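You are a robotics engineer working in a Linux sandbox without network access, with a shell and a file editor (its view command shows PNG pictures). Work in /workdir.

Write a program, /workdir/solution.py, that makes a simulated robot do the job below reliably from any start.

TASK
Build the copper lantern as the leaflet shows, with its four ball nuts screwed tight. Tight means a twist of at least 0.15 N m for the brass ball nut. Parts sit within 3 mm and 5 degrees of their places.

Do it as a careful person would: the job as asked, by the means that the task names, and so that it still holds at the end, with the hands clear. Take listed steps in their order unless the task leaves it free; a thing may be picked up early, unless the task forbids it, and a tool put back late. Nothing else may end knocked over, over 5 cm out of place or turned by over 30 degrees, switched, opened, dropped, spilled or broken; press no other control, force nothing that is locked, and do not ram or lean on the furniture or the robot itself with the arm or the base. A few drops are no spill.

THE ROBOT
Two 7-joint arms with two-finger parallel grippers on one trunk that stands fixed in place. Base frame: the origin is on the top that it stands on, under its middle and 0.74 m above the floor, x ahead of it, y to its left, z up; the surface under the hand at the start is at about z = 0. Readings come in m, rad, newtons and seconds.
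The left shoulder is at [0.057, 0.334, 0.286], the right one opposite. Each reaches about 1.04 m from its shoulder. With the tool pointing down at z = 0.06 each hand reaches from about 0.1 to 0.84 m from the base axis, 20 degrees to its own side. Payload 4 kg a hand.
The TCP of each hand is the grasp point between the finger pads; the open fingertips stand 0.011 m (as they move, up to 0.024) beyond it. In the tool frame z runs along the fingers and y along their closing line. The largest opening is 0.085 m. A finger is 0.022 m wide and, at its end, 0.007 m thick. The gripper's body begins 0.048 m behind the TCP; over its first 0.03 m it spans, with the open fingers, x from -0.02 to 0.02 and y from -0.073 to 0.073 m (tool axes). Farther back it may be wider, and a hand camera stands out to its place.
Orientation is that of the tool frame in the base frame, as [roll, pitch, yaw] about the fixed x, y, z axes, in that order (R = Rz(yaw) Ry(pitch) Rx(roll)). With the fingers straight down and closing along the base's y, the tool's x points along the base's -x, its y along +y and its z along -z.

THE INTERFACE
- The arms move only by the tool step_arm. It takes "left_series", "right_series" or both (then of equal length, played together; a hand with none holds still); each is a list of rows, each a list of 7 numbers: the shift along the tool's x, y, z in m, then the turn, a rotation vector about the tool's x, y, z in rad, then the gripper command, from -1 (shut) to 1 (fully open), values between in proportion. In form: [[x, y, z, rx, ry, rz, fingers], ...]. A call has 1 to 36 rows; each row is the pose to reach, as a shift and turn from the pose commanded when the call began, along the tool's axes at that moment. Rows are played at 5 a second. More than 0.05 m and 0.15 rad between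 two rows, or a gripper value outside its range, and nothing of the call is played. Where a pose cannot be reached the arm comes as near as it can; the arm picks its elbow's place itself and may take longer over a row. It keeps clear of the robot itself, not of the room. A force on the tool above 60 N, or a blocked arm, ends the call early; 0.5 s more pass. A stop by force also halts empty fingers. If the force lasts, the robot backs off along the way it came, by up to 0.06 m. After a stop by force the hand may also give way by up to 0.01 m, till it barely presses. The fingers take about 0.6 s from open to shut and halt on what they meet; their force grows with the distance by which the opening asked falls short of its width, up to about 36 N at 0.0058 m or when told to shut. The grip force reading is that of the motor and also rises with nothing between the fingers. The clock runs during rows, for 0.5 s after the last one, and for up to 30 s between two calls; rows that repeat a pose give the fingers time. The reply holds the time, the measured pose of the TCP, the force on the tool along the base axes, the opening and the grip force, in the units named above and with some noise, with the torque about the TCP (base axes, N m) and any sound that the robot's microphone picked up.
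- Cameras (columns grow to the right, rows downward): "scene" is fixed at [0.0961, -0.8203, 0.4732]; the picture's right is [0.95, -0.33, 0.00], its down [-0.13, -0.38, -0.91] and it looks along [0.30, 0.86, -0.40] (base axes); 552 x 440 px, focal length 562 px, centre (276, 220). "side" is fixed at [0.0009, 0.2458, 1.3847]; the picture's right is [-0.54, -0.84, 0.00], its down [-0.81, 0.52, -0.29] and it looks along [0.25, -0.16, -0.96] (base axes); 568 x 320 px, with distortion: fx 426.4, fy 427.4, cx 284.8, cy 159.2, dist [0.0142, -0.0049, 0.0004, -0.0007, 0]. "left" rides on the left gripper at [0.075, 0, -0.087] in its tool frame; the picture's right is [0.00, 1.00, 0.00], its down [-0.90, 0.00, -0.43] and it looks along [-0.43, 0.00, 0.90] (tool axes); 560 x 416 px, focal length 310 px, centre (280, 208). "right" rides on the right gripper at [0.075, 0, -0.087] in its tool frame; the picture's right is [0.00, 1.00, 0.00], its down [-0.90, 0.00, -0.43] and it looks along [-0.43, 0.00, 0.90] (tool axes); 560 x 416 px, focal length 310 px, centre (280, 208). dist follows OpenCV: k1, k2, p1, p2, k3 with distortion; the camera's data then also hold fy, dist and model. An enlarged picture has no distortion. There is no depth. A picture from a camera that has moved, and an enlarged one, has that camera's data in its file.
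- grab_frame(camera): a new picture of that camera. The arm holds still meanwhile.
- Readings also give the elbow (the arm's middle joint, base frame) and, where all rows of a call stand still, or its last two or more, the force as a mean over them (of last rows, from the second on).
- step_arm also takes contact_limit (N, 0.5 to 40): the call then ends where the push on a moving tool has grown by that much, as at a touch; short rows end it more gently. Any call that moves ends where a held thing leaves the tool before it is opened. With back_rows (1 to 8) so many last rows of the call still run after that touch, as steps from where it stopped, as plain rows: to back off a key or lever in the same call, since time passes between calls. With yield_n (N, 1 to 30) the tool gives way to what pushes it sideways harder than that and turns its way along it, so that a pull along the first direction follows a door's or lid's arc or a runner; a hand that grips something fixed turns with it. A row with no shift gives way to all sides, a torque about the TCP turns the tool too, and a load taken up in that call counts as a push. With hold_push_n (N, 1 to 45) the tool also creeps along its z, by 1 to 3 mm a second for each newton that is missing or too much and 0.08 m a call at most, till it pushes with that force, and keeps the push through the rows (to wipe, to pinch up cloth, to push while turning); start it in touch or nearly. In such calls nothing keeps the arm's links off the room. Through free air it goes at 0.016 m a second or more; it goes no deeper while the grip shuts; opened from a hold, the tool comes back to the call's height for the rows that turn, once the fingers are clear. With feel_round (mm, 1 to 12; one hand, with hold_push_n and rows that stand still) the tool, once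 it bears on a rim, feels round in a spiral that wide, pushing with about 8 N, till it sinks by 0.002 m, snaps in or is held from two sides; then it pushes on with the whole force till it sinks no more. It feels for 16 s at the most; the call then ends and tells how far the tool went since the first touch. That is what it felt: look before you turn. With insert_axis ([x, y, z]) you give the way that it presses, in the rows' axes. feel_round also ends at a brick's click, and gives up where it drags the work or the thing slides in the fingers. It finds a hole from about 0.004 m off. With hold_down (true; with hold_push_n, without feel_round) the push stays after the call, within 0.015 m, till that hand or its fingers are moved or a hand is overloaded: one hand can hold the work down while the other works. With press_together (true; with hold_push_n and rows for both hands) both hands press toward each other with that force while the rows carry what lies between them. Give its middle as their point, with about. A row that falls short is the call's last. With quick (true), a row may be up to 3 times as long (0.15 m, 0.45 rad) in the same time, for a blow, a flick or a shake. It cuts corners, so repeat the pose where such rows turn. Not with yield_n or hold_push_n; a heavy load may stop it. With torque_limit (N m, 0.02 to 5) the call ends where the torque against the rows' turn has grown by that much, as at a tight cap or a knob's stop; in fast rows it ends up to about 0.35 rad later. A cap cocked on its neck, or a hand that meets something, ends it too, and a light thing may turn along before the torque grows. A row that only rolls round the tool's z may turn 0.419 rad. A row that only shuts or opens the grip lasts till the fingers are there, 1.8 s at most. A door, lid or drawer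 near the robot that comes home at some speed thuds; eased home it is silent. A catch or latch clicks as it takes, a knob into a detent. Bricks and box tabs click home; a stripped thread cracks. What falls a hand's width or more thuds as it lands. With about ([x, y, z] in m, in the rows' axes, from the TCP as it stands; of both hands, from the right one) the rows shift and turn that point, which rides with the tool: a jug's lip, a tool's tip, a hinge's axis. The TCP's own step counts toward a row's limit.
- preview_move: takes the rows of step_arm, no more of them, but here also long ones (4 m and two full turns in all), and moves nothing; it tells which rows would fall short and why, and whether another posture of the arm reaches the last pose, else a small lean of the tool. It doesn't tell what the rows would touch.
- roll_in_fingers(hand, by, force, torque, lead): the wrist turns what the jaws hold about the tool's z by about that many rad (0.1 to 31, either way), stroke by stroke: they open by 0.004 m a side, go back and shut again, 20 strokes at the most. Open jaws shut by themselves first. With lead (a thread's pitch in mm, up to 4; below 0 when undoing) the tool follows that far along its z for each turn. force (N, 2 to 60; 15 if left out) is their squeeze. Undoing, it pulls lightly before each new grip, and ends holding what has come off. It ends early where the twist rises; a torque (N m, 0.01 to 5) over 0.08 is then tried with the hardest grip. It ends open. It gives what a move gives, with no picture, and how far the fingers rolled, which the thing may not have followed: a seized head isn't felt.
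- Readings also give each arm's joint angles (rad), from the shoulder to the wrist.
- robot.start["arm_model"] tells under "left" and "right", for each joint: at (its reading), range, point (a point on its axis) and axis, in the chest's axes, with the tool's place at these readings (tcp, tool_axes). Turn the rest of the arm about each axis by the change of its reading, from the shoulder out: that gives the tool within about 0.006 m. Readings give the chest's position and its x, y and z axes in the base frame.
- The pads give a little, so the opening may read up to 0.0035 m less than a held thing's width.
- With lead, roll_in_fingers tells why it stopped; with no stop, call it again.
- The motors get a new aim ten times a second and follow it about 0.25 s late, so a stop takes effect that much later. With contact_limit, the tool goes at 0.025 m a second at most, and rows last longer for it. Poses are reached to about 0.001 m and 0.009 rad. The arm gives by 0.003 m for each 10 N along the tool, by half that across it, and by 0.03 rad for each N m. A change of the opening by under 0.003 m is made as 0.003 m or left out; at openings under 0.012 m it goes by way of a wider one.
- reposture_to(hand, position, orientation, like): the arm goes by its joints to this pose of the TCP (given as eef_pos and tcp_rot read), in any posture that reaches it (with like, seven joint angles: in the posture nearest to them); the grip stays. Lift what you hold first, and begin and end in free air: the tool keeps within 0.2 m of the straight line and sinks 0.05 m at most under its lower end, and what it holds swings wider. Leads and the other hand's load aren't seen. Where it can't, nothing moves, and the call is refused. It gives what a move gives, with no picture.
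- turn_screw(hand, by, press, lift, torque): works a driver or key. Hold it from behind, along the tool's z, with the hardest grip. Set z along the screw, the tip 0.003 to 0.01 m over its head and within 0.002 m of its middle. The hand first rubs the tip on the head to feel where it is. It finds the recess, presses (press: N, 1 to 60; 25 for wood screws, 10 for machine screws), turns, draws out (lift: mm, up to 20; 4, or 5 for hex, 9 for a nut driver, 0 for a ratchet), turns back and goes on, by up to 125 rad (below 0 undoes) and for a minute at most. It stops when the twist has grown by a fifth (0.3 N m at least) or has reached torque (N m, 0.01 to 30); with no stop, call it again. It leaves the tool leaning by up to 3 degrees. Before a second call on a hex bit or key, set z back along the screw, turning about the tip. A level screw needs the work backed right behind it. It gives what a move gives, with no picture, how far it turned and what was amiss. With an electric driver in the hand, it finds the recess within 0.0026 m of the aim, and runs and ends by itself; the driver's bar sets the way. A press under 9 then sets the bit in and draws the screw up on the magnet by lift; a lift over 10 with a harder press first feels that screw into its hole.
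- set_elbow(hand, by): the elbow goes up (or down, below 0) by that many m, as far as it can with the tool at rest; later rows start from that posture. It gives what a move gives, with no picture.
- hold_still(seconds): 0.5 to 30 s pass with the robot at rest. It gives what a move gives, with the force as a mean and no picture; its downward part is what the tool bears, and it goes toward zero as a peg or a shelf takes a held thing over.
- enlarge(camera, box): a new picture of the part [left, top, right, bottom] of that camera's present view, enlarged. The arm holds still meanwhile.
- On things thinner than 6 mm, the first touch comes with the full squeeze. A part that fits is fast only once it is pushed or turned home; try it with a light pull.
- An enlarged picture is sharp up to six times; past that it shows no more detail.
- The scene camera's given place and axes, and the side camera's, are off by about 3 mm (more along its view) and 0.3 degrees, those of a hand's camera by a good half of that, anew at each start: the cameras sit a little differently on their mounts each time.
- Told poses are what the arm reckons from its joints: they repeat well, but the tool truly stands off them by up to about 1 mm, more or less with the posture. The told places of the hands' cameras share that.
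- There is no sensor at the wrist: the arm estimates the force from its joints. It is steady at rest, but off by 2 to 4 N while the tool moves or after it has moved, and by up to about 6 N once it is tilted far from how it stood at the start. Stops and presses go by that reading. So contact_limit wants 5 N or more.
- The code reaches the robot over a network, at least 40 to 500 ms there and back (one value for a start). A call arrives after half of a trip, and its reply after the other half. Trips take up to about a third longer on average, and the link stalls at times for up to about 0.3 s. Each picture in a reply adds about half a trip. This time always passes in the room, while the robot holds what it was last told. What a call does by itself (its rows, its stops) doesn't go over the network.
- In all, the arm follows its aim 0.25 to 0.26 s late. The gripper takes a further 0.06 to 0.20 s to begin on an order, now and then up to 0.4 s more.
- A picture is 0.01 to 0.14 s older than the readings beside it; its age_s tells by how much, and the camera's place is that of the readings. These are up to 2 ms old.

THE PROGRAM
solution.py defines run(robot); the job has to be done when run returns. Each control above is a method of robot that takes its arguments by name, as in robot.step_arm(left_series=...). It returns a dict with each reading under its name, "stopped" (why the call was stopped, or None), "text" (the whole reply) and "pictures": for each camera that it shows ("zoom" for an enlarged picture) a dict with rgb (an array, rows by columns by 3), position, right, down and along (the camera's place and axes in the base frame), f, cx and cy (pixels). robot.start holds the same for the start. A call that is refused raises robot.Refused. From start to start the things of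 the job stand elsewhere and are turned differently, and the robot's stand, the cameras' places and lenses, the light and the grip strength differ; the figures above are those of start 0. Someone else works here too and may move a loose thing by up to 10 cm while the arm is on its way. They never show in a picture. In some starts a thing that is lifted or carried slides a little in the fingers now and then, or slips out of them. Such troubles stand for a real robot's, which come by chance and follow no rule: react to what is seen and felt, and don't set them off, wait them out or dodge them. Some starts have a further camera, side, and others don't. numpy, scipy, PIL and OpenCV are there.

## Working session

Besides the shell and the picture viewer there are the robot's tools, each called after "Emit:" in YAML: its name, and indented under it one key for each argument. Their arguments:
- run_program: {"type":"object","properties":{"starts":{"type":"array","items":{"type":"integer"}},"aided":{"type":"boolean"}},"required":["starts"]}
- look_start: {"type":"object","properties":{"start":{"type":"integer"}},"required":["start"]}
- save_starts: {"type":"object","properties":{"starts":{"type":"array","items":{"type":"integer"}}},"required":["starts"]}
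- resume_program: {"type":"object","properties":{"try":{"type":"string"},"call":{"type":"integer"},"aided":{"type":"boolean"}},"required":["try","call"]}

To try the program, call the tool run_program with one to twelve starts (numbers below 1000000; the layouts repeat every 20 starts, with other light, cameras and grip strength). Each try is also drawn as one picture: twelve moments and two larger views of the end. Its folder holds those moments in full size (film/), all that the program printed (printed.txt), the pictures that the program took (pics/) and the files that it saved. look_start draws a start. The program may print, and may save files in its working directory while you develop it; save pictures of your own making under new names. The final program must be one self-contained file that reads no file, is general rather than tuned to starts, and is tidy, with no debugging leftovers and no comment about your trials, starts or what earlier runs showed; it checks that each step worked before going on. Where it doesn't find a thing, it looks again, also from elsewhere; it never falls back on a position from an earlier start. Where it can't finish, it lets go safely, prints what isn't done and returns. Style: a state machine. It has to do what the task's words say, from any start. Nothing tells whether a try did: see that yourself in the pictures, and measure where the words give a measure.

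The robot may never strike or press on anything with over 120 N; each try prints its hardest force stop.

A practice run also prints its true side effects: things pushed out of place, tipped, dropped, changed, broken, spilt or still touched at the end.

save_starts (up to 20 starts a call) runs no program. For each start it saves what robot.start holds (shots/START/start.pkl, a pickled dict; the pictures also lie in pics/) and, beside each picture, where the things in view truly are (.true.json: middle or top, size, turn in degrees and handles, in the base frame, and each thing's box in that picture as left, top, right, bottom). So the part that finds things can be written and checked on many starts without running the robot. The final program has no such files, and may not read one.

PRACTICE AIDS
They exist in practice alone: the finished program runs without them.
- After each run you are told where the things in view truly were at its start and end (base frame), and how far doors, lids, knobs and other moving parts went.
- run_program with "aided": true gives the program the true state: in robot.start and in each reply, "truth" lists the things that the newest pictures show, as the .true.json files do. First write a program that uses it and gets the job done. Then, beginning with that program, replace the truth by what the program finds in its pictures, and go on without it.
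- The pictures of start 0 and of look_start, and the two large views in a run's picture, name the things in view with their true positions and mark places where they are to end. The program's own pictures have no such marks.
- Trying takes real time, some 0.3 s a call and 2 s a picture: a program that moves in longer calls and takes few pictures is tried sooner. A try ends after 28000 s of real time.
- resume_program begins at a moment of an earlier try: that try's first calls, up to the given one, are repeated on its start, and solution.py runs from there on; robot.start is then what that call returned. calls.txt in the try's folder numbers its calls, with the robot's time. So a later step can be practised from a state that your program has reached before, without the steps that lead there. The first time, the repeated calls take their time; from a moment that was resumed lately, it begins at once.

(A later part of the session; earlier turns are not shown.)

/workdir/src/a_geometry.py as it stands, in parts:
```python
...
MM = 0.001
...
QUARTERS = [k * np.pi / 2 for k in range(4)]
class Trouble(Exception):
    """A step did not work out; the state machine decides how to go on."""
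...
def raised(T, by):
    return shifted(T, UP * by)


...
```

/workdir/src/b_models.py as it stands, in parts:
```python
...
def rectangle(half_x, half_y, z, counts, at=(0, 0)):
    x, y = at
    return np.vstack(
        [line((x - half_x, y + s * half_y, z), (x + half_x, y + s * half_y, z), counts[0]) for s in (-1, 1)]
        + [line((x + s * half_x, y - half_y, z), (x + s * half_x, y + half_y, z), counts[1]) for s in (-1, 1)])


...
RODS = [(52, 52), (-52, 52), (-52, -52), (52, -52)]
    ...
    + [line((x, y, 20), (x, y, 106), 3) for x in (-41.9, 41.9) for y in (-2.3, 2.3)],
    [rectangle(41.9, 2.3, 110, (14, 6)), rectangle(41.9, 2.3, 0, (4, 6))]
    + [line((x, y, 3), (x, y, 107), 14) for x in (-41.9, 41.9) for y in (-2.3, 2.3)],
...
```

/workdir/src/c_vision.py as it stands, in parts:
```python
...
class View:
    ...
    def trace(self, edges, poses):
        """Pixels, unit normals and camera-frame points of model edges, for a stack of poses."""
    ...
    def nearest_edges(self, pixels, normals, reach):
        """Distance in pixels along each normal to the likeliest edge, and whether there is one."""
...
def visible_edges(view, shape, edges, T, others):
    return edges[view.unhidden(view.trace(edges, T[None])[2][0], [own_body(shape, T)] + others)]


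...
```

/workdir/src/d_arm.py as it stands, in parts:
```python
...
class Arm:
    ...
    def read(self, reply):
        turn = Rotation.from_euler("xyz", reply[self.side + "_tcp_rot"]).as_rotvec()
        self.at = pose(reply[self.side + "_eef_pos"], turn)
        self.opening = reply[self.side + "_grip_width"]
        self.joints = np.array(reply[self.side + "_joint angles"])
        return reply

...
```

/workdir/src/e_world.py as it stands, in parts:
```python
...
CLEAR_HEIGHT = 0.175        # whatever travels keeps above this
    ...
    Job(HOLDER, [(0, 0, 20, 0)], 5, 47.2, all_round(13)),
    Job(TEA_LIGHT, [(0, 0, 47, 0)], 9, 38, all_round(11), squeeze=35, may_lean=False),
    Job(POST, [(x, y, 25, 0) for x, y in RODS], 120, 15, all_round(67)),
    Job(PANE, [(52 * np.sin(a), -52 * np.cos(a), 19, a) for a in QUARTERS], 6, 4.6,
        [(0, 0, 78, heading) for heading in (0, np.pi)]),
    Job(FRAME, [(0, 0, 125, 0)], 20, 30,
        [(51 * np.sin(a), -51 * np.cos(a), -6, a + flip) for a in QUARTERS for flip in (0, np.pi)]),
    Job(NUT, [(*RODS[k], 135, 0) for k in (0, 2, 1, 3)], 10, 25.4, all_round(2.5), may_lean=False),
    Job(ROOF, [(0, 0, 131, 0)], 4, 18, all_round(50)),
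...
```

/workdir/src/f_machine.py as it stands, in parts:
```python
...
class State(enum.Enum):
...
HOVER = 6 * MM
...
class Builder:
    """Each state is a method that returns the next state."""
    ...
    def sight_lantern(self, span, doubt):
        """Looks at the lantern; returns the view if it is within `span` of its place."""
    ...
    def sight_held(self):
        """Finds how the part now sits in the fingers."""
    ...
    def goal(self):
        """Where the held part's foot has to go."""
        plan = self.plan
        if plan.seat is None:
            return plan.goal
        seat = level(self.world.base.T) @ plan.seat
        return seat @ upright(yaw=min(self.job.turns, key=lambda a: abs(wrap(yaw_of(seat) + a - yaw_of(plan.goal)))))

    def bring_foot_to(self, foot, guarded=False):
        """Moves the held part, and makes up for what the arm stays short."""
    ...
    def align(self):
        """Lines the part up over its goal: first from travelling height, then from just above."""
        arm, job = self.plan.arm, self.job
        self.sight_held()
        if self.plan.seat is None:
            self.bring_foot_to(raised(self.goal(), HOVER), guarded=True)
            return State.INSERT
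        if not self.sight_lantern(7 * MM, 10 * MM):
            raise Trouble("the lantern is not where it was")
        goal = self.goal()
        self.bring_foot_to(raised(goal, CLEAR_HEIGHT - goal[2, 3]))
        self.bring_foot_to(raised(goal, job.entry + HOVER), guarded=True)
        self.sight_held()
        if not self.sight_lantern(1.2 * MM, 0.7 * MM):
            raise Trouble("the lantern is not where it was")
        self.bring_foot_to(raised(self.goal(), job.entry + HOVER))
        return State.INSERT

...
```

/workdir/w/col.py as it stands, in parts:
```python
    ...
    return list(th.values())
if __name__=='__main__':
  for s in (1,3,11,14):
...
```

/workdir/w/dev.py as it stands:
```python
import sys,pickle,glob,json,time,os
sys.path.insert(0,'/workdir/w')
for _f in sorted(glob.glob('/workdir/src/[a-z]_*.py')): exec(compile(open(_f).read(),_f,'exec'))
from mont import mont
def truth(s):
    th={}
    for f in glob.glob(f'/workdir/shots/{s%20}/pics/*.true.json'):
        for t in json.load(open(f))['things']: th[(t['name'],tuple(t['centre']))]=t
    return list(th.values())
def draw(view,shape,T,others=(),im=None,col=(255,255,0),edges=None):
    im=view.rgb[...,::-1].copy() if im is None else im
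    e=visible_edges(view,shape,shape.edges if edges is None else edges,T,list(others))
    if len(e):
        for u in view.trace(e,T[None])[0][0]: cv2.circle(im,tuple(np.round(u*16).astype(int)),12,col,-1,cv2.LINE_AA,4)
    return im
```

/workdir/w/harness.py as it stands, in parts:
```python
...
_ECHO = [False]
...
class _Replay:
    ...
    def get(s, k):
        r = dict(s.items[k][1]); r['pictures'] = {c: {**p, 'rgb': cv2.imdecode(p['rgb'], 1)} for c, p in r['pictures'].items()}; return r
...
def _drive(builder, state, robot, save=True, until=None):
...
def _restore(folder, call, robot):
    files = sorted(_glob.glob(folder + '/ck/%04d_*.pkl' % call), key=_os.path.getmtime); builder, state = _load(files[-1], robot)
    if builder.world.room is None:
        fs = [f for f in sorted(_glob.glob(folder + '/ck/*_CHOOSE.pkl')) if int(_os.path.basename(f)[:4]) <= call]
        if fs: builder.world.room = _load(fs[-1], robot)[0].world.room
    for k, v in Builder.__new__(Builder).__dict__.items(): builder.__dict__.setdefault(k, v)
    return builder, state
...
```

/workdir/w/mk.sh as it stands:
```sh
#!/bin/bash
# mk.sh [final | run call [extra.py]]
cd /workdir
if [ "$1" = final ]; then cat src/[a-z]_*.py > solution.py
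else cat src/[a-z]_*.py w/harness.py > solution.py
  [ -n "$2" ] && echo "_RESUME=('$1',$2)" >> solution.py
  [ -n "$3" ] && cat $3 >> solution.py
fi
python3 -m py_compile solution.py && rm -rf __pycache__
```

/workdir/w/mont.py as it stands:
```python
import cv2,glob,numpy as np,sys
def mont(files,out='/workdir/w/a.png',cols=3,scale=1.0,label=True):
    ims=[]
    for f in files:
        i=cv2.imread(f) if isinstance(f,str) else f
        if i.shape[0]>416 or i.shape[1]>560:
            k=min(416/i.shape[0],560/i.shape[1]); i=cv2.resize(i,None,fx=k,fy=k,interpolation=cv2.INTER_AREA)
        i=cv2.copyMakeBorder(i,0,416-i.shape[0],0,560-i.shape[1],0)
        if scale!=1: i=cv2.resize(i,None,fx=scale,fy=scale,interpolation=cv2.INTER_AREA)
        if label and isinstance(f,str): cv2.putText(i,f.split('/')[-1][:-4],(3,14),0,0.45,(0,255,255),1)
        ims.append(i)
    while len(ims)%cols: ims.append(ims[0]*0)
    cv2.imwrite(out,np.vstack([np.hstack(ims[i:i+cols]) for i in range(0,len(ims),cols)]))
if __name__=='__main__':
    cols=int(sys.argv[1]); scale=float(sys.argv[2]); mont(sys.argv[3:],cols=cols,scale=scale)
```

```bash
cd /workdir && cut -c1-170 runs/008_start0/log.txt | grep -v "as much as was asked" | head -190; tail -2 runs/008_start0/calls.txt
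```

```text
#0 t=0 SURVEY
  #31 locate lantern base 0.93/467 d [ 1.47 -0.61 -0.1 ] [ 2.66 -0.19  2.33]
  #31 locate lantern base 0.91/466 d [-0.22  0.09 -0.24] [-0.81 -2.29  2.5 ]
  #31 locate lantern base 0.94/466 d [ 0.02  1.68 -0.3 ] [-2.67 -0.11  2.58]
  #31 locate lantern base 0.96/466 d [ 1.66  1.71 -0.12] [-1.13  0.75  2.5 ]
  #31 locate lantern base 0.93/467 d [ 0.02 -0.17  0.07] [ 2.79  0.92 -0.15]
  #31 locate lantern base 0.91/466 d [ 0.03  0.14 -0.06] [ 0.41 -1.53  0.05]
  #31 locate lantern base 0.95/466 d [ 0.04 -0.02 -0.13] [-1.91 -0.5   0.1 ]
  #31 locate lantern base 0.96/466 d [-0.07  0.06  0.06] [-1.47  0.65 -0.  ]
  #40 locate lantern base 0.93/466 d [-1.49 -0.63  0.22] [ 1.8  -0.91  0.82]
  #40 locate lantern base 0.96/467 d [-1.7  -0.33  0.4 ] [-0.44 -0.79  0.12]
  #40 locate lantern base 0.98/466 d [-1.91 -0.64  0.38] [-1.12 -1.97  0.89]
  #40 locate lantern base 0.97/451 d [-2.02 -0.88  0.43] [ 0.94 -3.61  0.42]
  #40 locate lantern base 0.92/465 d [ 0.04  0.02 -0.12] [1.4  0.86 0.29]
  #40 locate lantern base 0.96/467 d [0.02 0.07 0.05] [-0.8   0.99 -0.44]
  #40 locate lantern base 0.97/466 d [ 0.09 -0.06  0.02] [-1.45 -0.09  0.34]
  #40 locate lantern base 0.98/451 d [-0.18 -0.03  0.08] [ 0.58 -1.84 -0.12]
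  #40 locate pane rack 0.94/172 d [-0.1   0.28 -0.96] [-0.88  1.63  4.01]
  #40 locate post rack 0.41/190 d [ 0.22 -2.42  0.29] [-0.14 -0.86 12.13]
  #40 locate post rack 0.97/198 d [0.27 0.06 0.67] [-0.51 -1.35  1.32]
#40 t=91 CHOOSE
#41 t=91 APPROACH candle holder left cost 0.2 lean 0  [144.43 -97.81  -0.3 ]
  #43 locate candle holder 0.91/134 d [-0.3  -0.76  1.13] [0.23 0.63 0.  ]
#46 t=116 GRASP
  #47 locate candle holder 0.97/160 d [-1.16 -0.33 -0.34] [-0.98 -9.64 -0.03]
#48 t=118 CARRY
#50 t=124 ALIGN
  #51 fit candle holder 0.98/113 d [ 0.57 -0.11  0.72] [  1.81 -11.66   0.  ]
  #51 locate candle holder 0.98/112 d [ 0.52 -0.1  -2.24] [  1.41 -12.41   0.  ]
  #52 locate lantern 0.97/378 d [-0.17 -0.24  0.15] [-0.89 -0.55  0.9 ]
  #55 fit candle holder 0.99/113 d [ 0.12  0.   -0.1 ] [0.63 0.06 0.  ]
  #55 locate candle holder 0.99/113 d [ 0.15  0.   -3.1 ] [0.65 0.08 0.  ]
  #56 locate lantern 0.89/204 d [-0.19 -0.01 -0.81] [-0.25 -1.79  0.67]
#59 t=138 INSERT
>> candle holder: touched True at -2.3 mm
#60 t=142 RELEASE
#62 t=147 CHECK
  #64 locate lantern 0.99/396 d [0.24 0.18 0.61] [-0.15  0.91 -0.56]
  #65 locate candle holder 0.99/128 d [-0.36  0.04  1.88] [ -0.47 -11.98  -0.08]
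>>    check [-0.3 -0.  -1.9] [-0.    0.01  0.  ]
#65 t=148 CHOOSE
#67 t=154 APPROACH tea light right cost 1.3 lean 0  [ 452.87 -170.58   -0.58]
  #69 locate tea light 0.99/107 d [ 0.31 -0.3  -1.04] [-1.11 -7.66  0.04]
#72 t=168 GRASP
  #73 locate tea light 0.95/108 d [-0.42 -0.22  0.98] [ 0.88 -2.29  0.01]
#75 t=172 CARRY
#77 t=177 ALIGN
  #78 fit tea light 1.00/70 d [0.51 0.43 0.19] [-2.6  -5.65 -0.  ]
  #78 locate tea light 1.00/71 d [ 0.49  0.44 -2.8 ] [-2.61 -6.18 -0.  ]
  #79 locate lantern 0.91/396 d [ 0.41 -0.02 -0.12] [-0.81  0.48 -1.01]
  #86 fit tea light 1.00/70 d [ 0.03  0.   -0.04] [ 0.   -0.89  0.  ]
  #86 locate tea light 1.00/70 d [ 0.03 -0.01 -3.04] [-0.03 -1.16 -0.  ]
  #87 locate lantern 0.92/265 d [ 0.04 -0.08 -0.17] [ 0.52 -0.06 -0.09]
#90 t=197 INSERT
>> tea light: touched True at -0.9 mm
#93 t=205 RELEASE
#95 t=209 CHECK
  #97 locate lantern 0.94/409 d [0.04 0.09 0.2 ] [-0.51  0.64 -0.3 ]
  #98 locate tea light 1.00/84 d [ 0.81 -0.59  1.26] [-18.19  35.16  -0.29]
>>    check [ 0.7  0.7 -1.3] [-0.01 -0.04  0.  ]
#98 t=210 CHOOSE
#100 t=216 APPROACH post left cost 0.5 lean 0  [314.46 356.62   9.6 ]
  #102 locate post 1.00/148 d [ 0.37  0.47 -0.84] [-1.48  3.24  0.02]
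#105 t=229 GRASP
  #106 locate post 0.99/137 d [ 0.9  -0.14 -0.87] [0.83 3.81 0.02]
#108 t=233 CARRY
#110 t=238 ALIGN
  #111 fit post 0.95/91 d [-0.18 -0.27  0.53] [ 1.8  -6.84  0.  ]
  #111 locate post 0.93/91 d [-0.43 -0.3  -1.81] [ 1.41 -2.93  0.  ]
  #112 locate lantern 0.89/525 d [ 0.21 -0.06  0.4 ] [1.   0.12 1.04]
  #117 fit post 0.98/93 d [ 0.12  0.08 -0.26] [ 0.69 -0.99 -0.  ]
  #117 locate post 0.97/93 d [-0.06  0.09 -2.7 ] [-0.08  1.65 -0.  ]
  #118 locate lantern 0.88/491 d [-0.21  0.35 -0.19] [-0.08 -0.54  0.95]
#121 t=251 INSERT
>> post: touched True at 2.4 mm
#124 t=263 RELEASE
#126 t=266 CHECK
  #128 locate lantern 0.87/418 d [-0.26 -0.3   0.11] [1.33 0.   0.43]
  #129 locate post 0.98/130 d [ 1.55  0.95 -6.29] [ 0.11 -9.1  -0.03]
>>    check [-0.7 -1.6  6.3] [ 0.01  0.   -0.  ]
#129 t=268 CHOOSE
#130 t=268 APPROACH post left cost 0.5 lean 0  [358.33 206.81   9.78]
  #133 locate post 0.92/148 d [ 1.59 -0.29 -0.89] [ 1.9   6.31 -0.02]
#136 t=287 GRASP
  #137 locate post 0.98/128 d [ 1.87  0.05 -0.81] [-0.68  4.82 -0.  ]
#139 t=290 CARRY
#141 t=295 ALIGN
  #142 fit post 0.89/93 d [-0.57  0.26  0.72] [-2.01  1.31  0.  ]
  #142 locate post 0.85/93 d [-0.99  0.23 -1.14] [-1.22  7.85  0.  ]
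  #143 locate lantern 0.82/460 d [-0.36 -0.48 -0.3 ] [ 2.35 -0.3  -0.93]
  #150 fit post 0.89/95 d [-0.23 -0.05  0.62] [ 1.09  3.63 -0.  ]
  #150 locate post 0.90/92 d [-2.61 -0.14 -1.42] [  2.11 -10.75   0.  ]
  #151 locate lantern 0.84/405 d [ 0.04 -0.07 -0.54] [ 1.39 -0.27 -1.27]
#153 t=309 INSERT
>> post: touched True at 0.6 mm
#156 t=321 RELEASE
#158 t=325 CHECK
  #160 locate lantern 0.83/442 d [-0.07 -0.16  0.02] [-0.41  0.29 -0.75]
  #161 locate post 0.96/130 d [ 1.07 -0.31 -6.1 ] [  0.38 -13.4   -0.01]
>>    check [-0.5  1.1  6.1] [-0.01 -0.    0.  ]
#161 t=327 CHOOSE
#162 t=327 APPROACH post left cost 0.5 lean 0  [343.6  256.75   9.7 ]
  #165 locate post 1.00/148 d [-0.17  0.1  -0.88] [-0.85  3.04  0.01]
#168 t=345 GRASP
  #169 locate post 0.99/148 d [ 0.34 -0.08 -0.44] [-0.34 -4.42 -0.02]
#171 t=349 CARRY
#173 t=354 ALIGN
  #174 fit post 0.89/91 d [-0.58 -0.35  0.76] [ 1.51 -8.22  0.  ]
  #174 locate post 0.91/91 d [-0.71 -0.37 -1.95] [ 1.94 -6.89  0.  ]
  #175 locate lantern 0.88/435 d [-0.11 -0.22  0.56] [ 0.29 -1.34 -0.57]
  #182 fit post 0.93/91 d [0.01 0.09 0.09] [-1.4   1.22 -0.  ]
  #182 locate post 0.93/91 d [-0.08  0.09 -2.61] [-1.47  2.84 -0.  ]
  #183 locate lantern 0.89/383 d [-0.17  0.05  0.12] [-1.2  -0.18 -0.45]
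#186 t=370 INSERT
>> post: touched True at 1.3 mm
#189 t=382 RELEASE
#191 t=386 CHECK
  #193 locate lantern 0.92/452 d [0.03 0.03 0.34] [-0.25 -0.29  0.82]
  #194 locate post 0.94/131 d [ 1.77  0.44 -6.29] [-1.62 -9.22 -0.09]
>>    check [-0.1 -1.7  6.3] [0.01 0.   0.  ]
#194 t=388 CHOOSE
#195 t=388 APPROACH post left cost 0.5 lean 0  [328.91 306.47   9.65]
  #197 locate post 0.94/148 d [ 1.76 -0.74 -0.95] [-0.8   9.81  0.04]
#200 t=404 GRASP
  #201 locate post 0.95/148 d [-0.87  0.1   0.12] [ 0.75 -9.5  -0.04]
#203 t=408 CARRY
#205 t=414 ALIGN
  #206 fit post 0.97/95 d [ 1.2  -0.4  -0.16] [ 5.95  0.73 -0.  ]
  #206 locate post 0.96/95 d [ 1.3  -0.4  -3.43] [ 6.37 -1.24 -0.  ]
  #207 locate lantern 0.83/513 d [ 0.05 -0.05 -0.32] [-0.04  0.47  1.59]
  #212 fit post 0.98/93 d [ 0.28  0.06 -0.58] [-1.94 -3.26 -0.  ]
  #212 locate post 0.88/93 d [ 1.06  0.11 -5.92] [ -1.99 -18.43  -0.  ]
  #213 locate lantern 0.82/484 d [-0.18  0.12 -0.08] [-0.98  0.58 -0.25]
#214 t=423 INSERT
>> post: touched True at 2.0 mm
#217 t=435 RELEASE
#219 t=439 CHECK
  #221 locate lantern 0.87/464 d [-0.2  -0.2   0.11] [-0.6   0.22  1.38]
  #222 locate post 0.99/131 d [ 0.95  0.38 -6.98] [ -1.43 -13.11  -0.13]
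>>    check [0.8 0.6 7. ] [-0.01  0.01  0.  ]
#222 t=440 CHOOSE
#223 t=440 APPROACH pane left cost 0.5 lean 0  [322.44 -72.29   5.5 ]
  #225 locate pane 0.98/109 d [ 0.04  0.32 -0.53] [-4.62 -7.65 -0.4 ]
#228 t=454 GRASP
  #229 locate pane 0.99/109 d [ 1.2   0.19 -0.55] [-3.08  0.89 -8.66]
#231 t=458 CARRY
#233 t=462 ALIGN
  #234 fit pane 1.00/56 d [-1.3  -0.04  1.32] [-0.77 -4.73 -0.99]
  #234 locate pane 1.00/56 d [-1.82 -0.03  0.53] [ -1.2  -15.31  -0.58]
  #235 locate lantern 0.81/595 d [-0.06  0.02  0.56] [-1.62 -0.16  0.31]
  #242 fit pane 0.79/56 d [ 0.72 -0.63 -0.5 ] [ 5.82  4.   -0.68]
  #242 locate pane 0.86/57 d [-11.19  -0.14  -0.2 ] [  0.45 -77.3   -0.29]
  #243 locate lantern 0.79/418 d [ 0.39 -0.33 -0.44] [ 1.35 -0.08 -1.31]
#246 t=483 INSERT
>> pane: touched True at -4.7 mm
#247 t=488 RELEASE
#249 t=491 CHECK
  #251 locate lantern 0.76/648 d [-0.23  0.41 -0.02] [-0.22 -0.19  0.49]
  #252 locate pane 0.99/85 d [-2.23 -0.32  0.74] [  2.15 -23.4   -2.13]
>>    check [-2.2 -0.  -0.7] [0.   0.02 0.  ]
#252 t=493 CHOOSE
#254 t=499 APPROACH pane right cost 0.5 lean 0  [ 334.49 -215.41    5.12]
  #256 locate pane 0.94/112 d [ 2.03 -0.57  0.38] [ 2.56 20.34  2.71]
#259 t=513 GRASP
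  #260 locate pane 0.93/104 d [ 0.42  0.2  -2.11] [-3.47 -3.15 -4.37]
#262 t=517 CARRY
#264 t=524 ALIGN
  #265 fit pane 1.00/54 d [0.16 0.22 0.64] [ 1.92 -1.61  2.46]
  #265 locate pane 0.89/54 d [ 1.3   0.41 -0.85] [-1.57 12.45  2.29]
  #266 locate lantern 0.76/542 d [0.2  0.4  0.37] [0.7  1.14 0.08]
  #273 fit pane 0.72/54 d [ 1.63  0.05 -0.27] [-1.29 10.48 -1.16]
  #273 locate pane 0.75/55 d [-5.99  0.25  0.12] [ -2.87 -37.47   0.02]
  #274 locate lantern 0.72/348 d [ 0.1  -0.49 -0.12] [-3.29  0.93  2.1 ]
#277 t=544 INSERT
>> pane: touched True at 7.1 mm
>> INSERT: the pane stopped 7 mm above its seat
#278 t=547 RECOVER
#278 t=547 GIVE_UP
277 544.2 s step_arm
278 546.8 s step_arm
```

View /workdir/runs/008_start0/film.png

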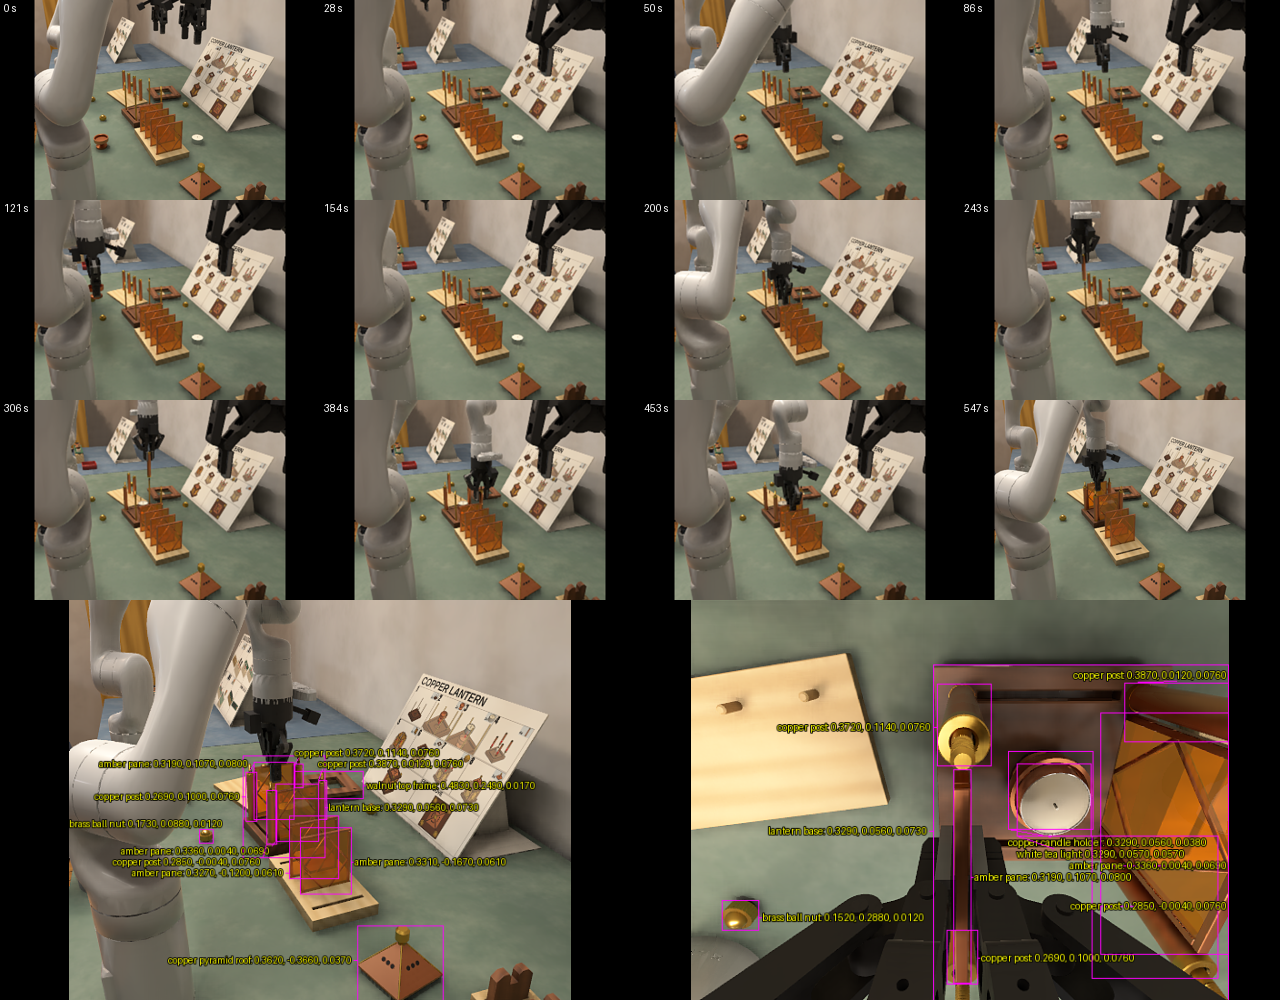

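```bash
cd /workdir/w && cat > rp.py <<'E'
"""replay: rp.py run ck_call last_call [calls to draw...]"""
from dev import *
exec(open('/workdir/w/harness.py').read()); _ECHO[0]=True
def replay(run,first,last):
    folder='/workdir/runs/'+run; R=_Replay(folder,first)
    if first: b,st=_restore(folder,first,R)
    else: b,st=Builder(R),State.SURVEY
    try: _drive(b,st,R,False,lambda b,s:R.n>=last)
    except KeyboardInterrupt: pass
    return b
def overlay(f):
    n,shape,start,views,m,a,k=f; others=a[5] if len(a)>5 else k.get('others',())
    v=views[0]; e=visible_edges(v,shape,k.get('edges',shape.edges),m.T,list(others) if not isinstance(others,np.ndarray) else [])
    im=cv2.cvtColor(v.rgb,cv2.COLOR_RGB2BGR).copy()
    if len(e):
        px,nr,pts=v.trace(e,m.T[None]); sc=v.f/pts[0,:,2]; miss,hit=v.nearest_edges(px[0],nr[0],max(.5e-3*np.median(sc),2))
        for u,ok in zip(px[0],hit&(np.abs(miss)<2.2*(.3+1e-4*sc))): cv2.circle(im,tuple(np.round(u*16).astype(int)),14,(255,255,0) if ok else (255,0,255),-1,cv2.LINE_AA,4)
    cv2.putText(im,'%d %s %.2f'%(n,shape.name,m.share),(3,14),0,.5,(0,255,255),1); return im
if __name__=='__main__':
    a=sys.argv; b=replay(a[1],int(a[2]),int(a[3])); want=[int(x) for x in a[4:]]
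    ims=[overlay(f) for f in _FITS if f[0] in want]
    if ims: mont(ims,cols=min(3,len(ims)))
E
python3 rp.py 008_start0 126 274 129 234 242 273 | grep -E "#(129|234|242|273) "
```

```text
#129 t=268 CHOOSE
```

View /workdir/w/a.png

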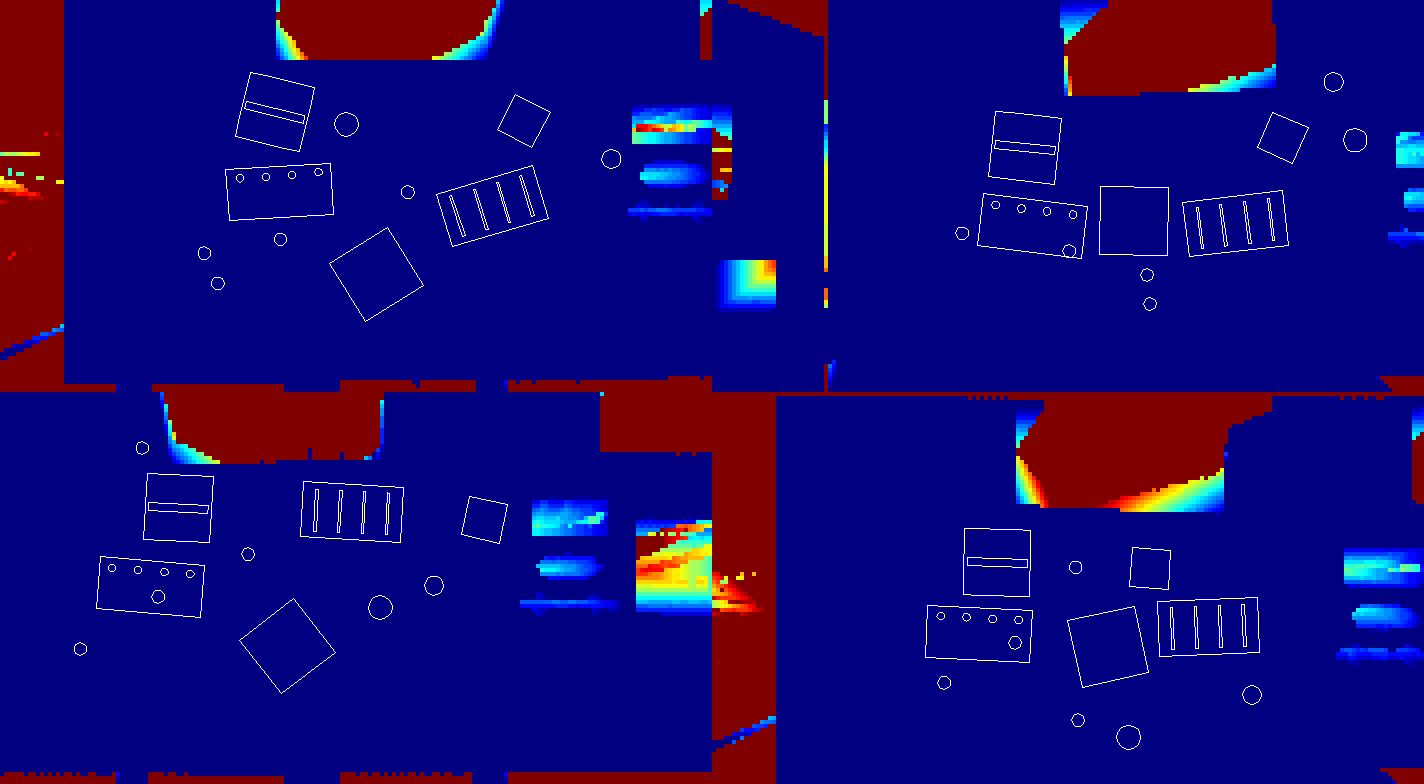

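```bash
cd /workdir/w && python3 - <<'E'
s=open('rp.py').read()
s=s.replace("from dev import *\nexec(open('/workdir/w/harness.py').read())","exec(open('/workdir/w/dev.py').read())\nexec(compile(open('/workdir/w/harness.py').read(),'harness','exec'))")
open('rp.py','w').write(s)
E
rm a.png; python3 rp.py 008_start0 126 274 129 234 242 273 | grep -E "#(129|234|242|273) "
```

```text
  #129 locate post 0.98/130 d [ 1.55  0.95 -6.29] [ 0.11 -9.1  -0.03]
#129 t=268 CHOOSE
  #234 fit pane 1.00/56 d [-1.3  -0.04  1.32] [-0.77 -4.73 -0.99]
  #234 locate pane 1.00/56 d [-1.82 -0.03  0.53] [ -1.2  -15.31  -0.58]
  #242 fit pane 0.79/56 d [ 0.72 -0.63 -0.5 ] [ 5.82  4.   -0.68]
  #242 locate pane 0.86/57 d [-11.19  -0.14  -0.2 ] [  0.45 -77.3   -0.29]
  #273 fit pane 0.72/54 d [ 1.63  0.05 -0.27] [-1.29 10.48 -1.16]
  #273 locate pane 0.75/55 d [-5.99  0.25  0.12] [ -2.87 -37.47   0.02]
```

View /workdir/w/a.png

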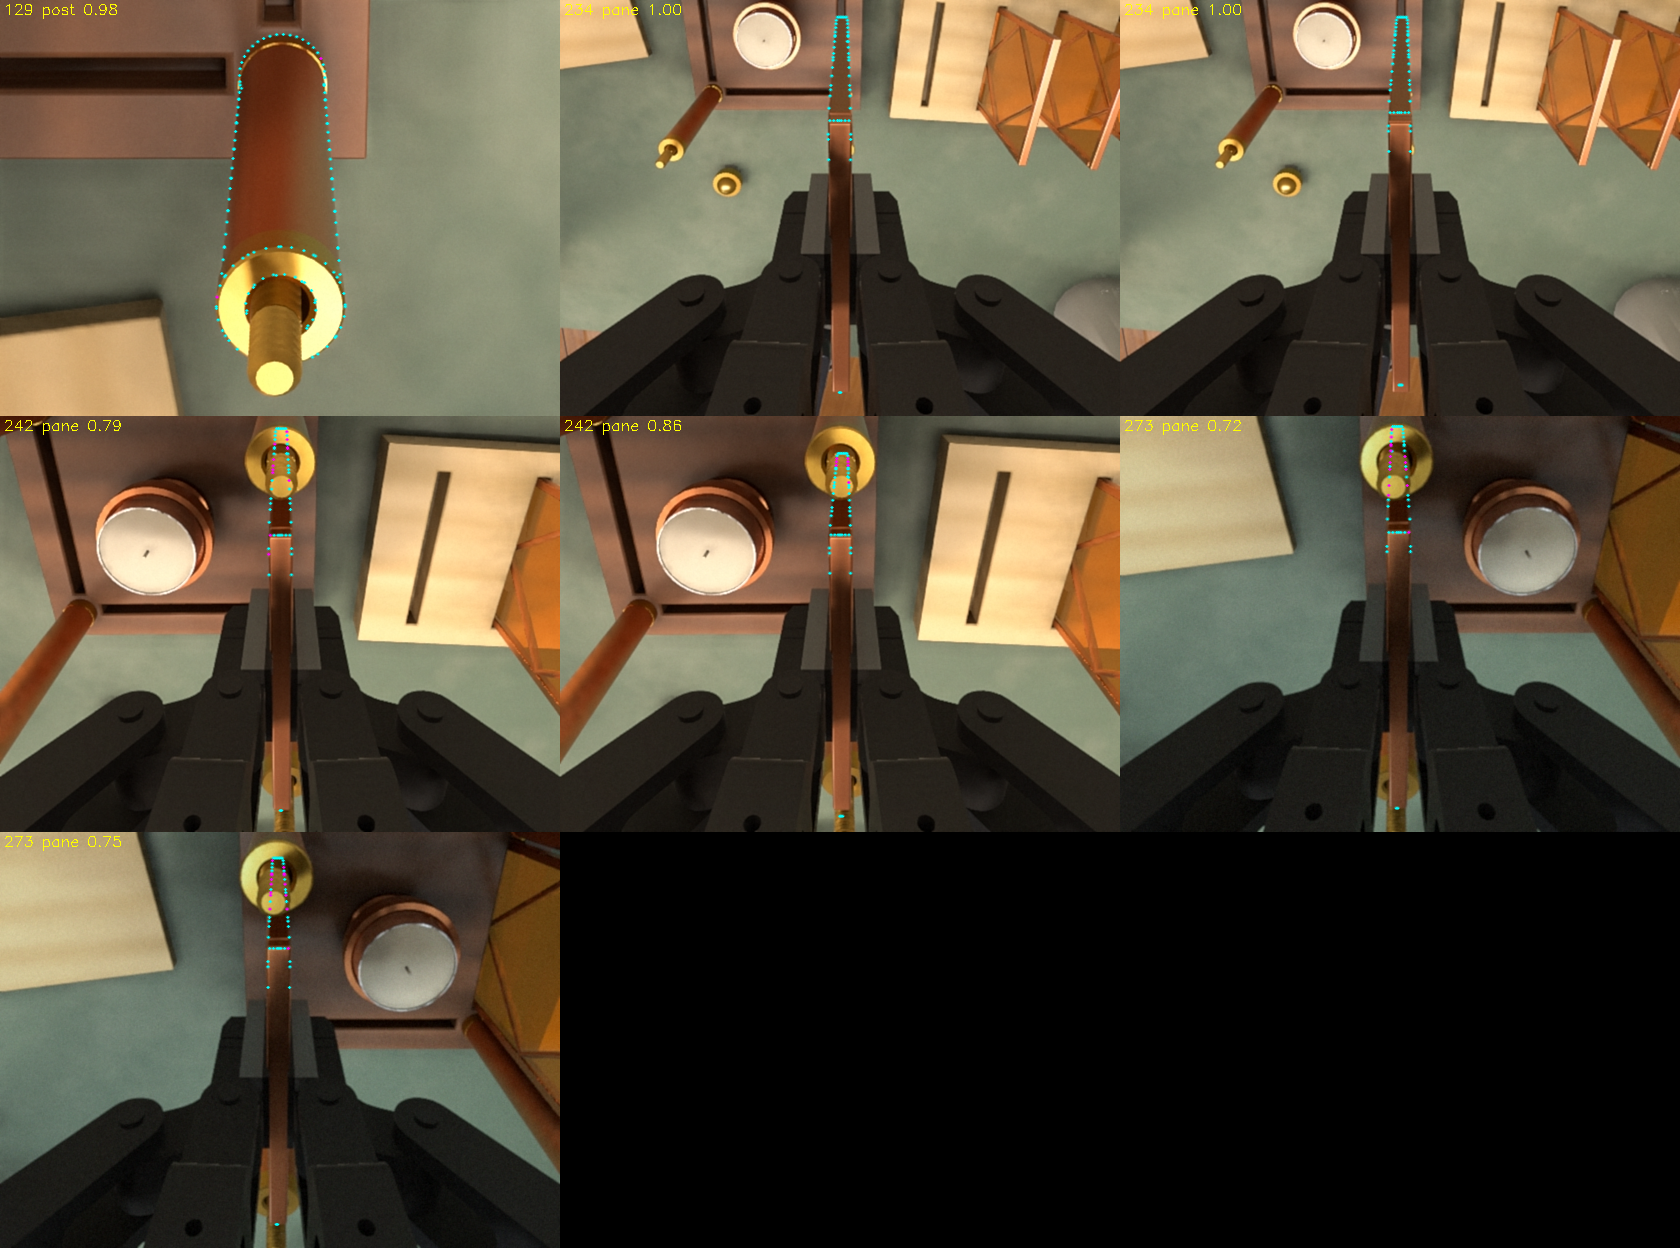

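```bash
cd /workdir/w && python3 - <<'E'
import cv2,numpy as np
from mont import mont
P='/workdir/runs/008_start0/pics/'
def crop(n,x,y,w=140): 
    im=cv2.imread(P+'%03d_zoom.png'%n); h=int(w*416/560); return cv2.resize(im[y:y+h,x:x+w],(560,416),interpolation=cv2.INTER_CUBIC)
mont([P+'225_zoom.png',P+'229_zoom.png',crop(234,190,0,187),P+'252_zoom.png',crop(234,210,310),P+'111_zoom.png'],cols=3)
E
```

```text
[ WARN:0@0.008] global loadsave.cpp:275 findDecoder imread_('/workdir/runs/008_start0/pics/234_zoom.png'): can't open/read file: check file path/integrity
Traceback (most recent call last):
  File "<stdin>", line 6, in <module>
  File "<stdin>", line 5, in crop
TypeError: 'NoneType' object is not subscriptable
```

View /workdir/w/a.png

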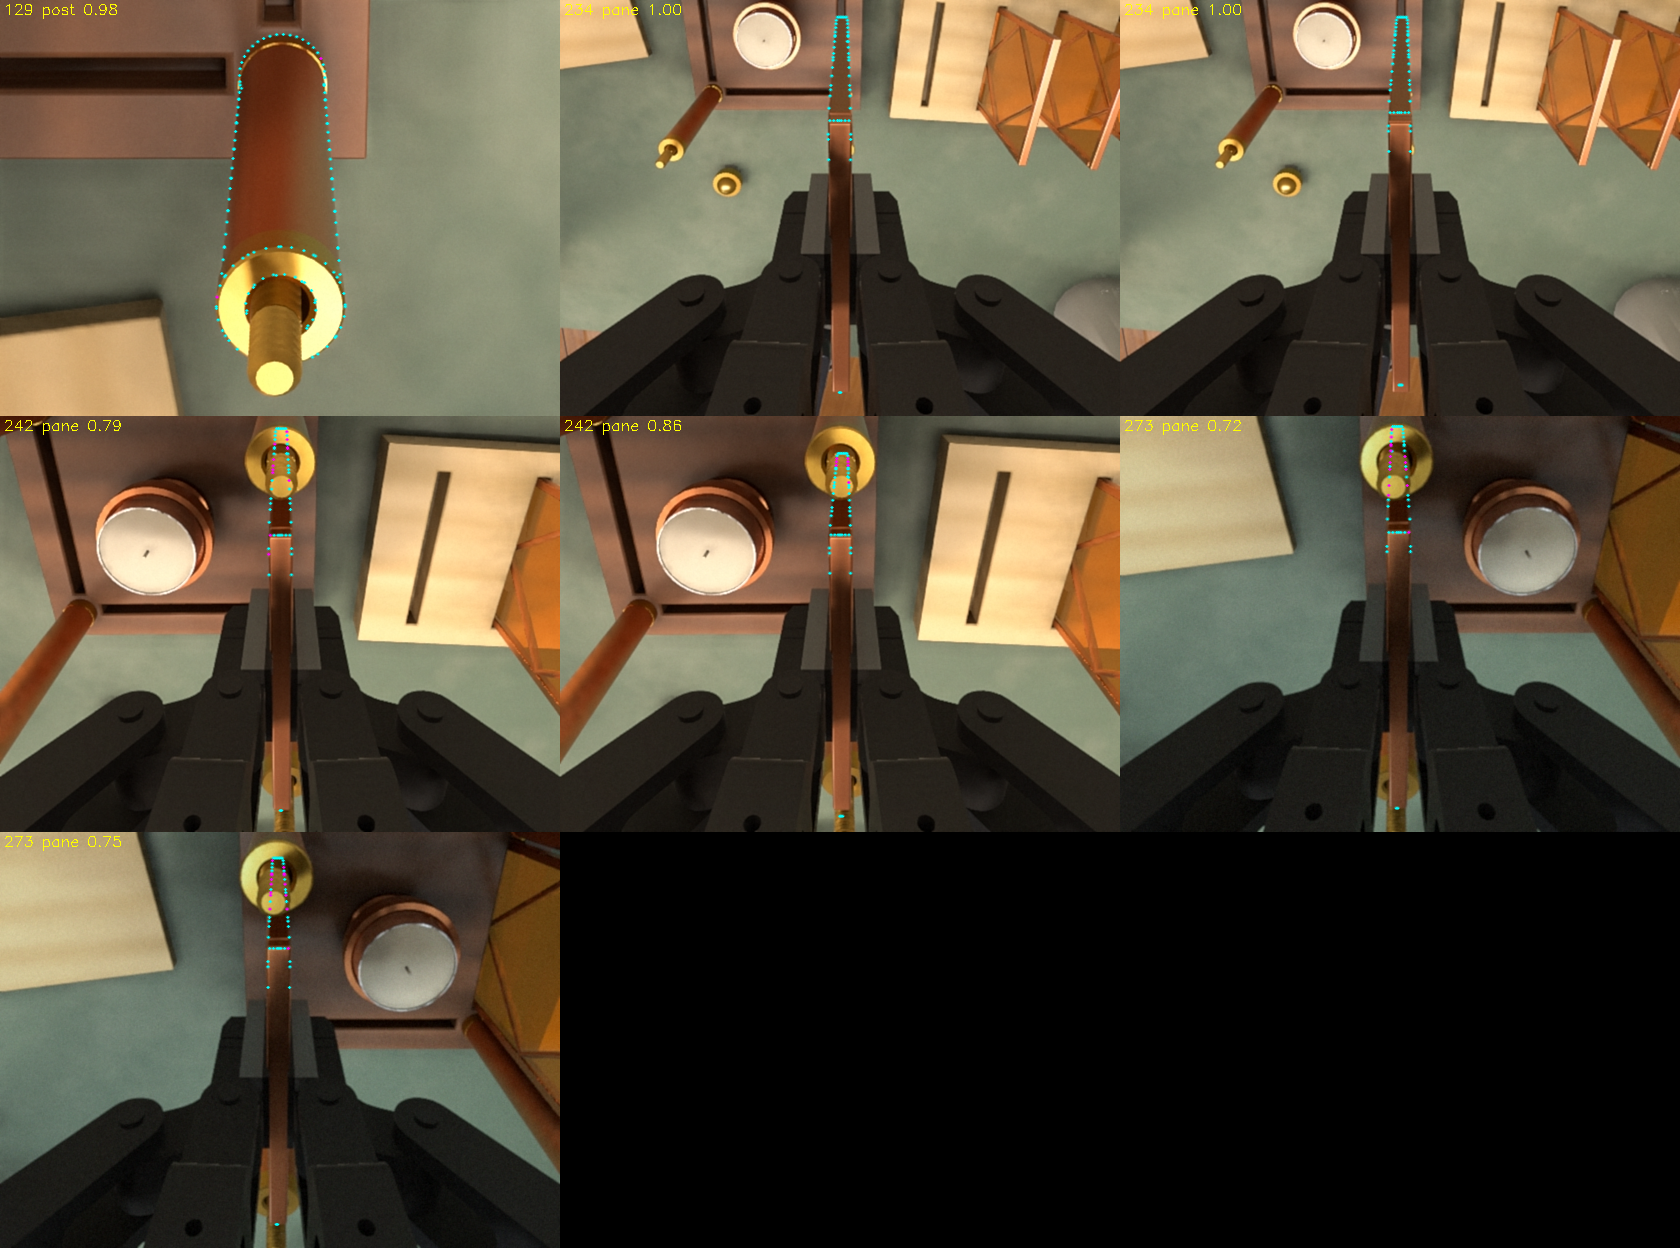

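```bash
cd /workdir/w && ls ../runs/008_start0/pics | grep png | tr '\n' ' ' | cut -c1-700; cat > pic.py <<'E'
import cv2,numpy as np,pickle,sys
from mont import mont
def pics(run):
    out={}; f=open('/workdir/runs/'+run+'/rec.pkl','rb')
    try:
        while True:
            k,name,r=pickle.load(f)
            for c,p in r['pictures'].items(): out[k]=p['rgb']
    except EOFError: return out
def get(P,spec):
    a=[int(x) for x in spec.split(',')]; im=cv2.imdecode(P[a[0]],1)[...,::-1].copy()
    if len(a)>1: x,y,w=a[1:]; im=cv2.resize(im[y:y+int(w*416/560),x:x+w],(560,416),interpolation=cv2.INTER_CUBIC)
    cv2.putText(im,spec,(3,14),0,.5,(0,255,255),1); return im
if __name__=='__main__':
    P=pics(sys.argv[1]); ims=[get(P,s) for s in sys.argv[3:]]; mont(ims,cols=min(len(ims),3 if float(sys.argv[2])>.75 else 4),scale=float(sys.argv[2]))
E
python3 pic.py 008_start0 0.8 225 229 234,190,0,187 252 234,210,310,140 111
```

```text
000_left.png 000_right.png 000_scene.png 000_side.png 008_zoom.png 010_zoom.png 013_zoom.png 015_zoom.png 019_zoom.png 022_zoom.png 024_zoom.png 027_zoom.png 029_zoom.png 032_zoom.png 034_zoom.png 037_zoom.png 039_zoom.png 043_zoom.png 046_zoom.png 049_zoom.png 051_zoom.png 055_zoom.png 061_zoom.png 066_zoom.png 067_zoom.png 071_zoom.png 072_zoom.png 081_zoom.png 082_zoom.png 087_zoom.png 092_zoom.png 098_zoom.png 099_zoom.png 107_zoom.png 108_zoom.png 119_zoom.png 120_zoom.png 125_zoom.png 130_zoom.png 135_zoom.png 136_zoom.png 142_zoom.png 143_zoom.png 154_zoom.png 155_zoom.png 160_zoom.png 164_zoom.png 170_zoom.png 171_zoom.png 179_zoom.png 180_zoom.png 190_zoom.png 191_zoom.png 195_zoom.
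```

View /workdir/w/a.png

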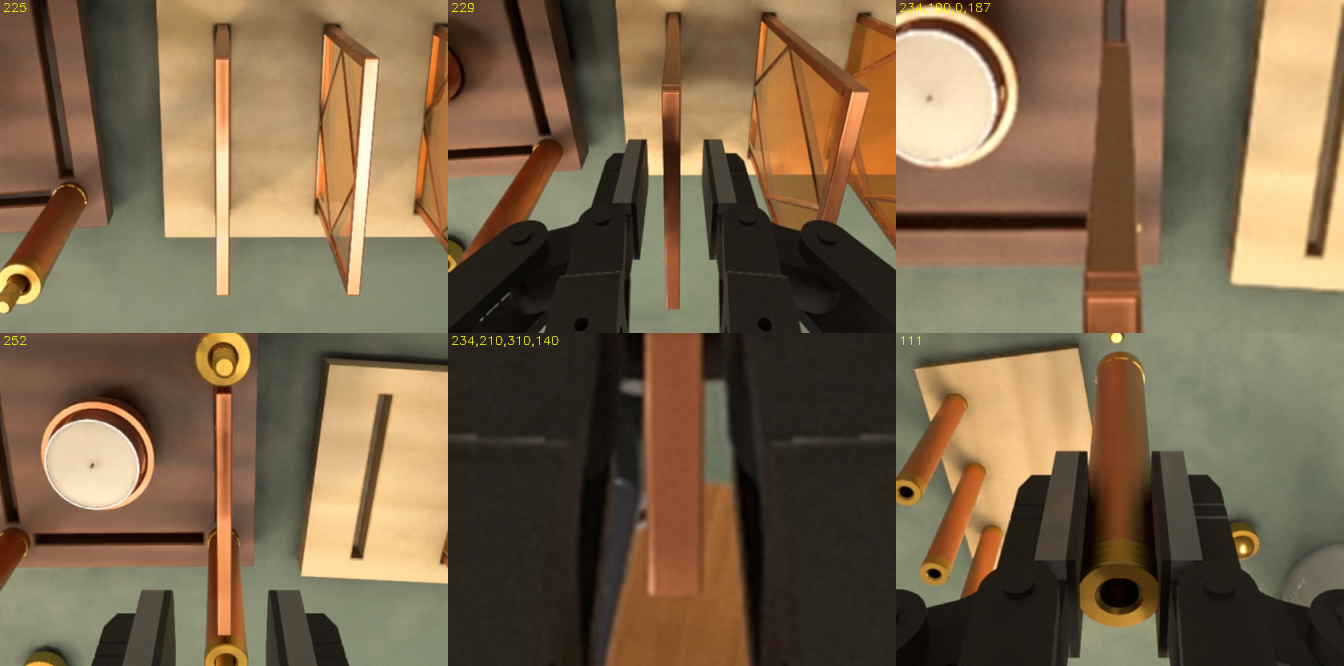

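```bash
cd /workdir && python3 - <<'E'
p='/workdir/src/f_machine.py'; s=open(p).read()
s=s.replace('''        self.sight_held()
        if not self.sight_lantern(1.2 * MM, 0.7 * MM):
            raise Trouble("the lantern is not where it was")
        self.bring_foot_to(raised(self.goal(), job.entry + HOVER))
''','''        self.plan.thing.T = arm.at @ self.held
        if CLEAR_HEIGHT - goal[2, 3] - job.entry > 0.06:
            if not self.sight_lantern(1.2 * MM, 0.7 * MM):
                raise Trouble("the lantern is not where it was")
            self.bring_foot_to(raised(self.goal(), job.entry + HOVER))
''')
open(p,'w').write(s)
p='/workdir/src/e_world.py'; s=open(p).read()
s=s.replace("19, a) for a in QUARTERS], 6, 4.6,","14, a) for a in QUARTERS], 11, 4.6,").replace("(0, 0, 125, 0)], 20,","(0, 0, 125.5, 0)], 19.5,").replace("(x, y, 25, 0) for x, y in RODS], 120","(x, y, 25.5, 0) for x, y in RODS], 119.5").replace("135, 0) for k","135.5, 0) for k").replace("(0, 0, 47, 0)","(0, 0, 47.5, 0)")
open(p,'w').write(s)
p='/workdir/src/b_models.py'; s=open(p).read()
s=s.replace("[rectangle(41.9, 2.3, 110, (14, 6)), rectangle(41.9, 2.3, 0, (4, 6))]","[rectangle(41.9, 2.3, 110, (14, 10)), rectangle(41.9, 2.3, 0, (4, 10))]")
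open(p,'w').write(s)
E
w/mk.sh 008_start0 222
```

```text
(no output)
```

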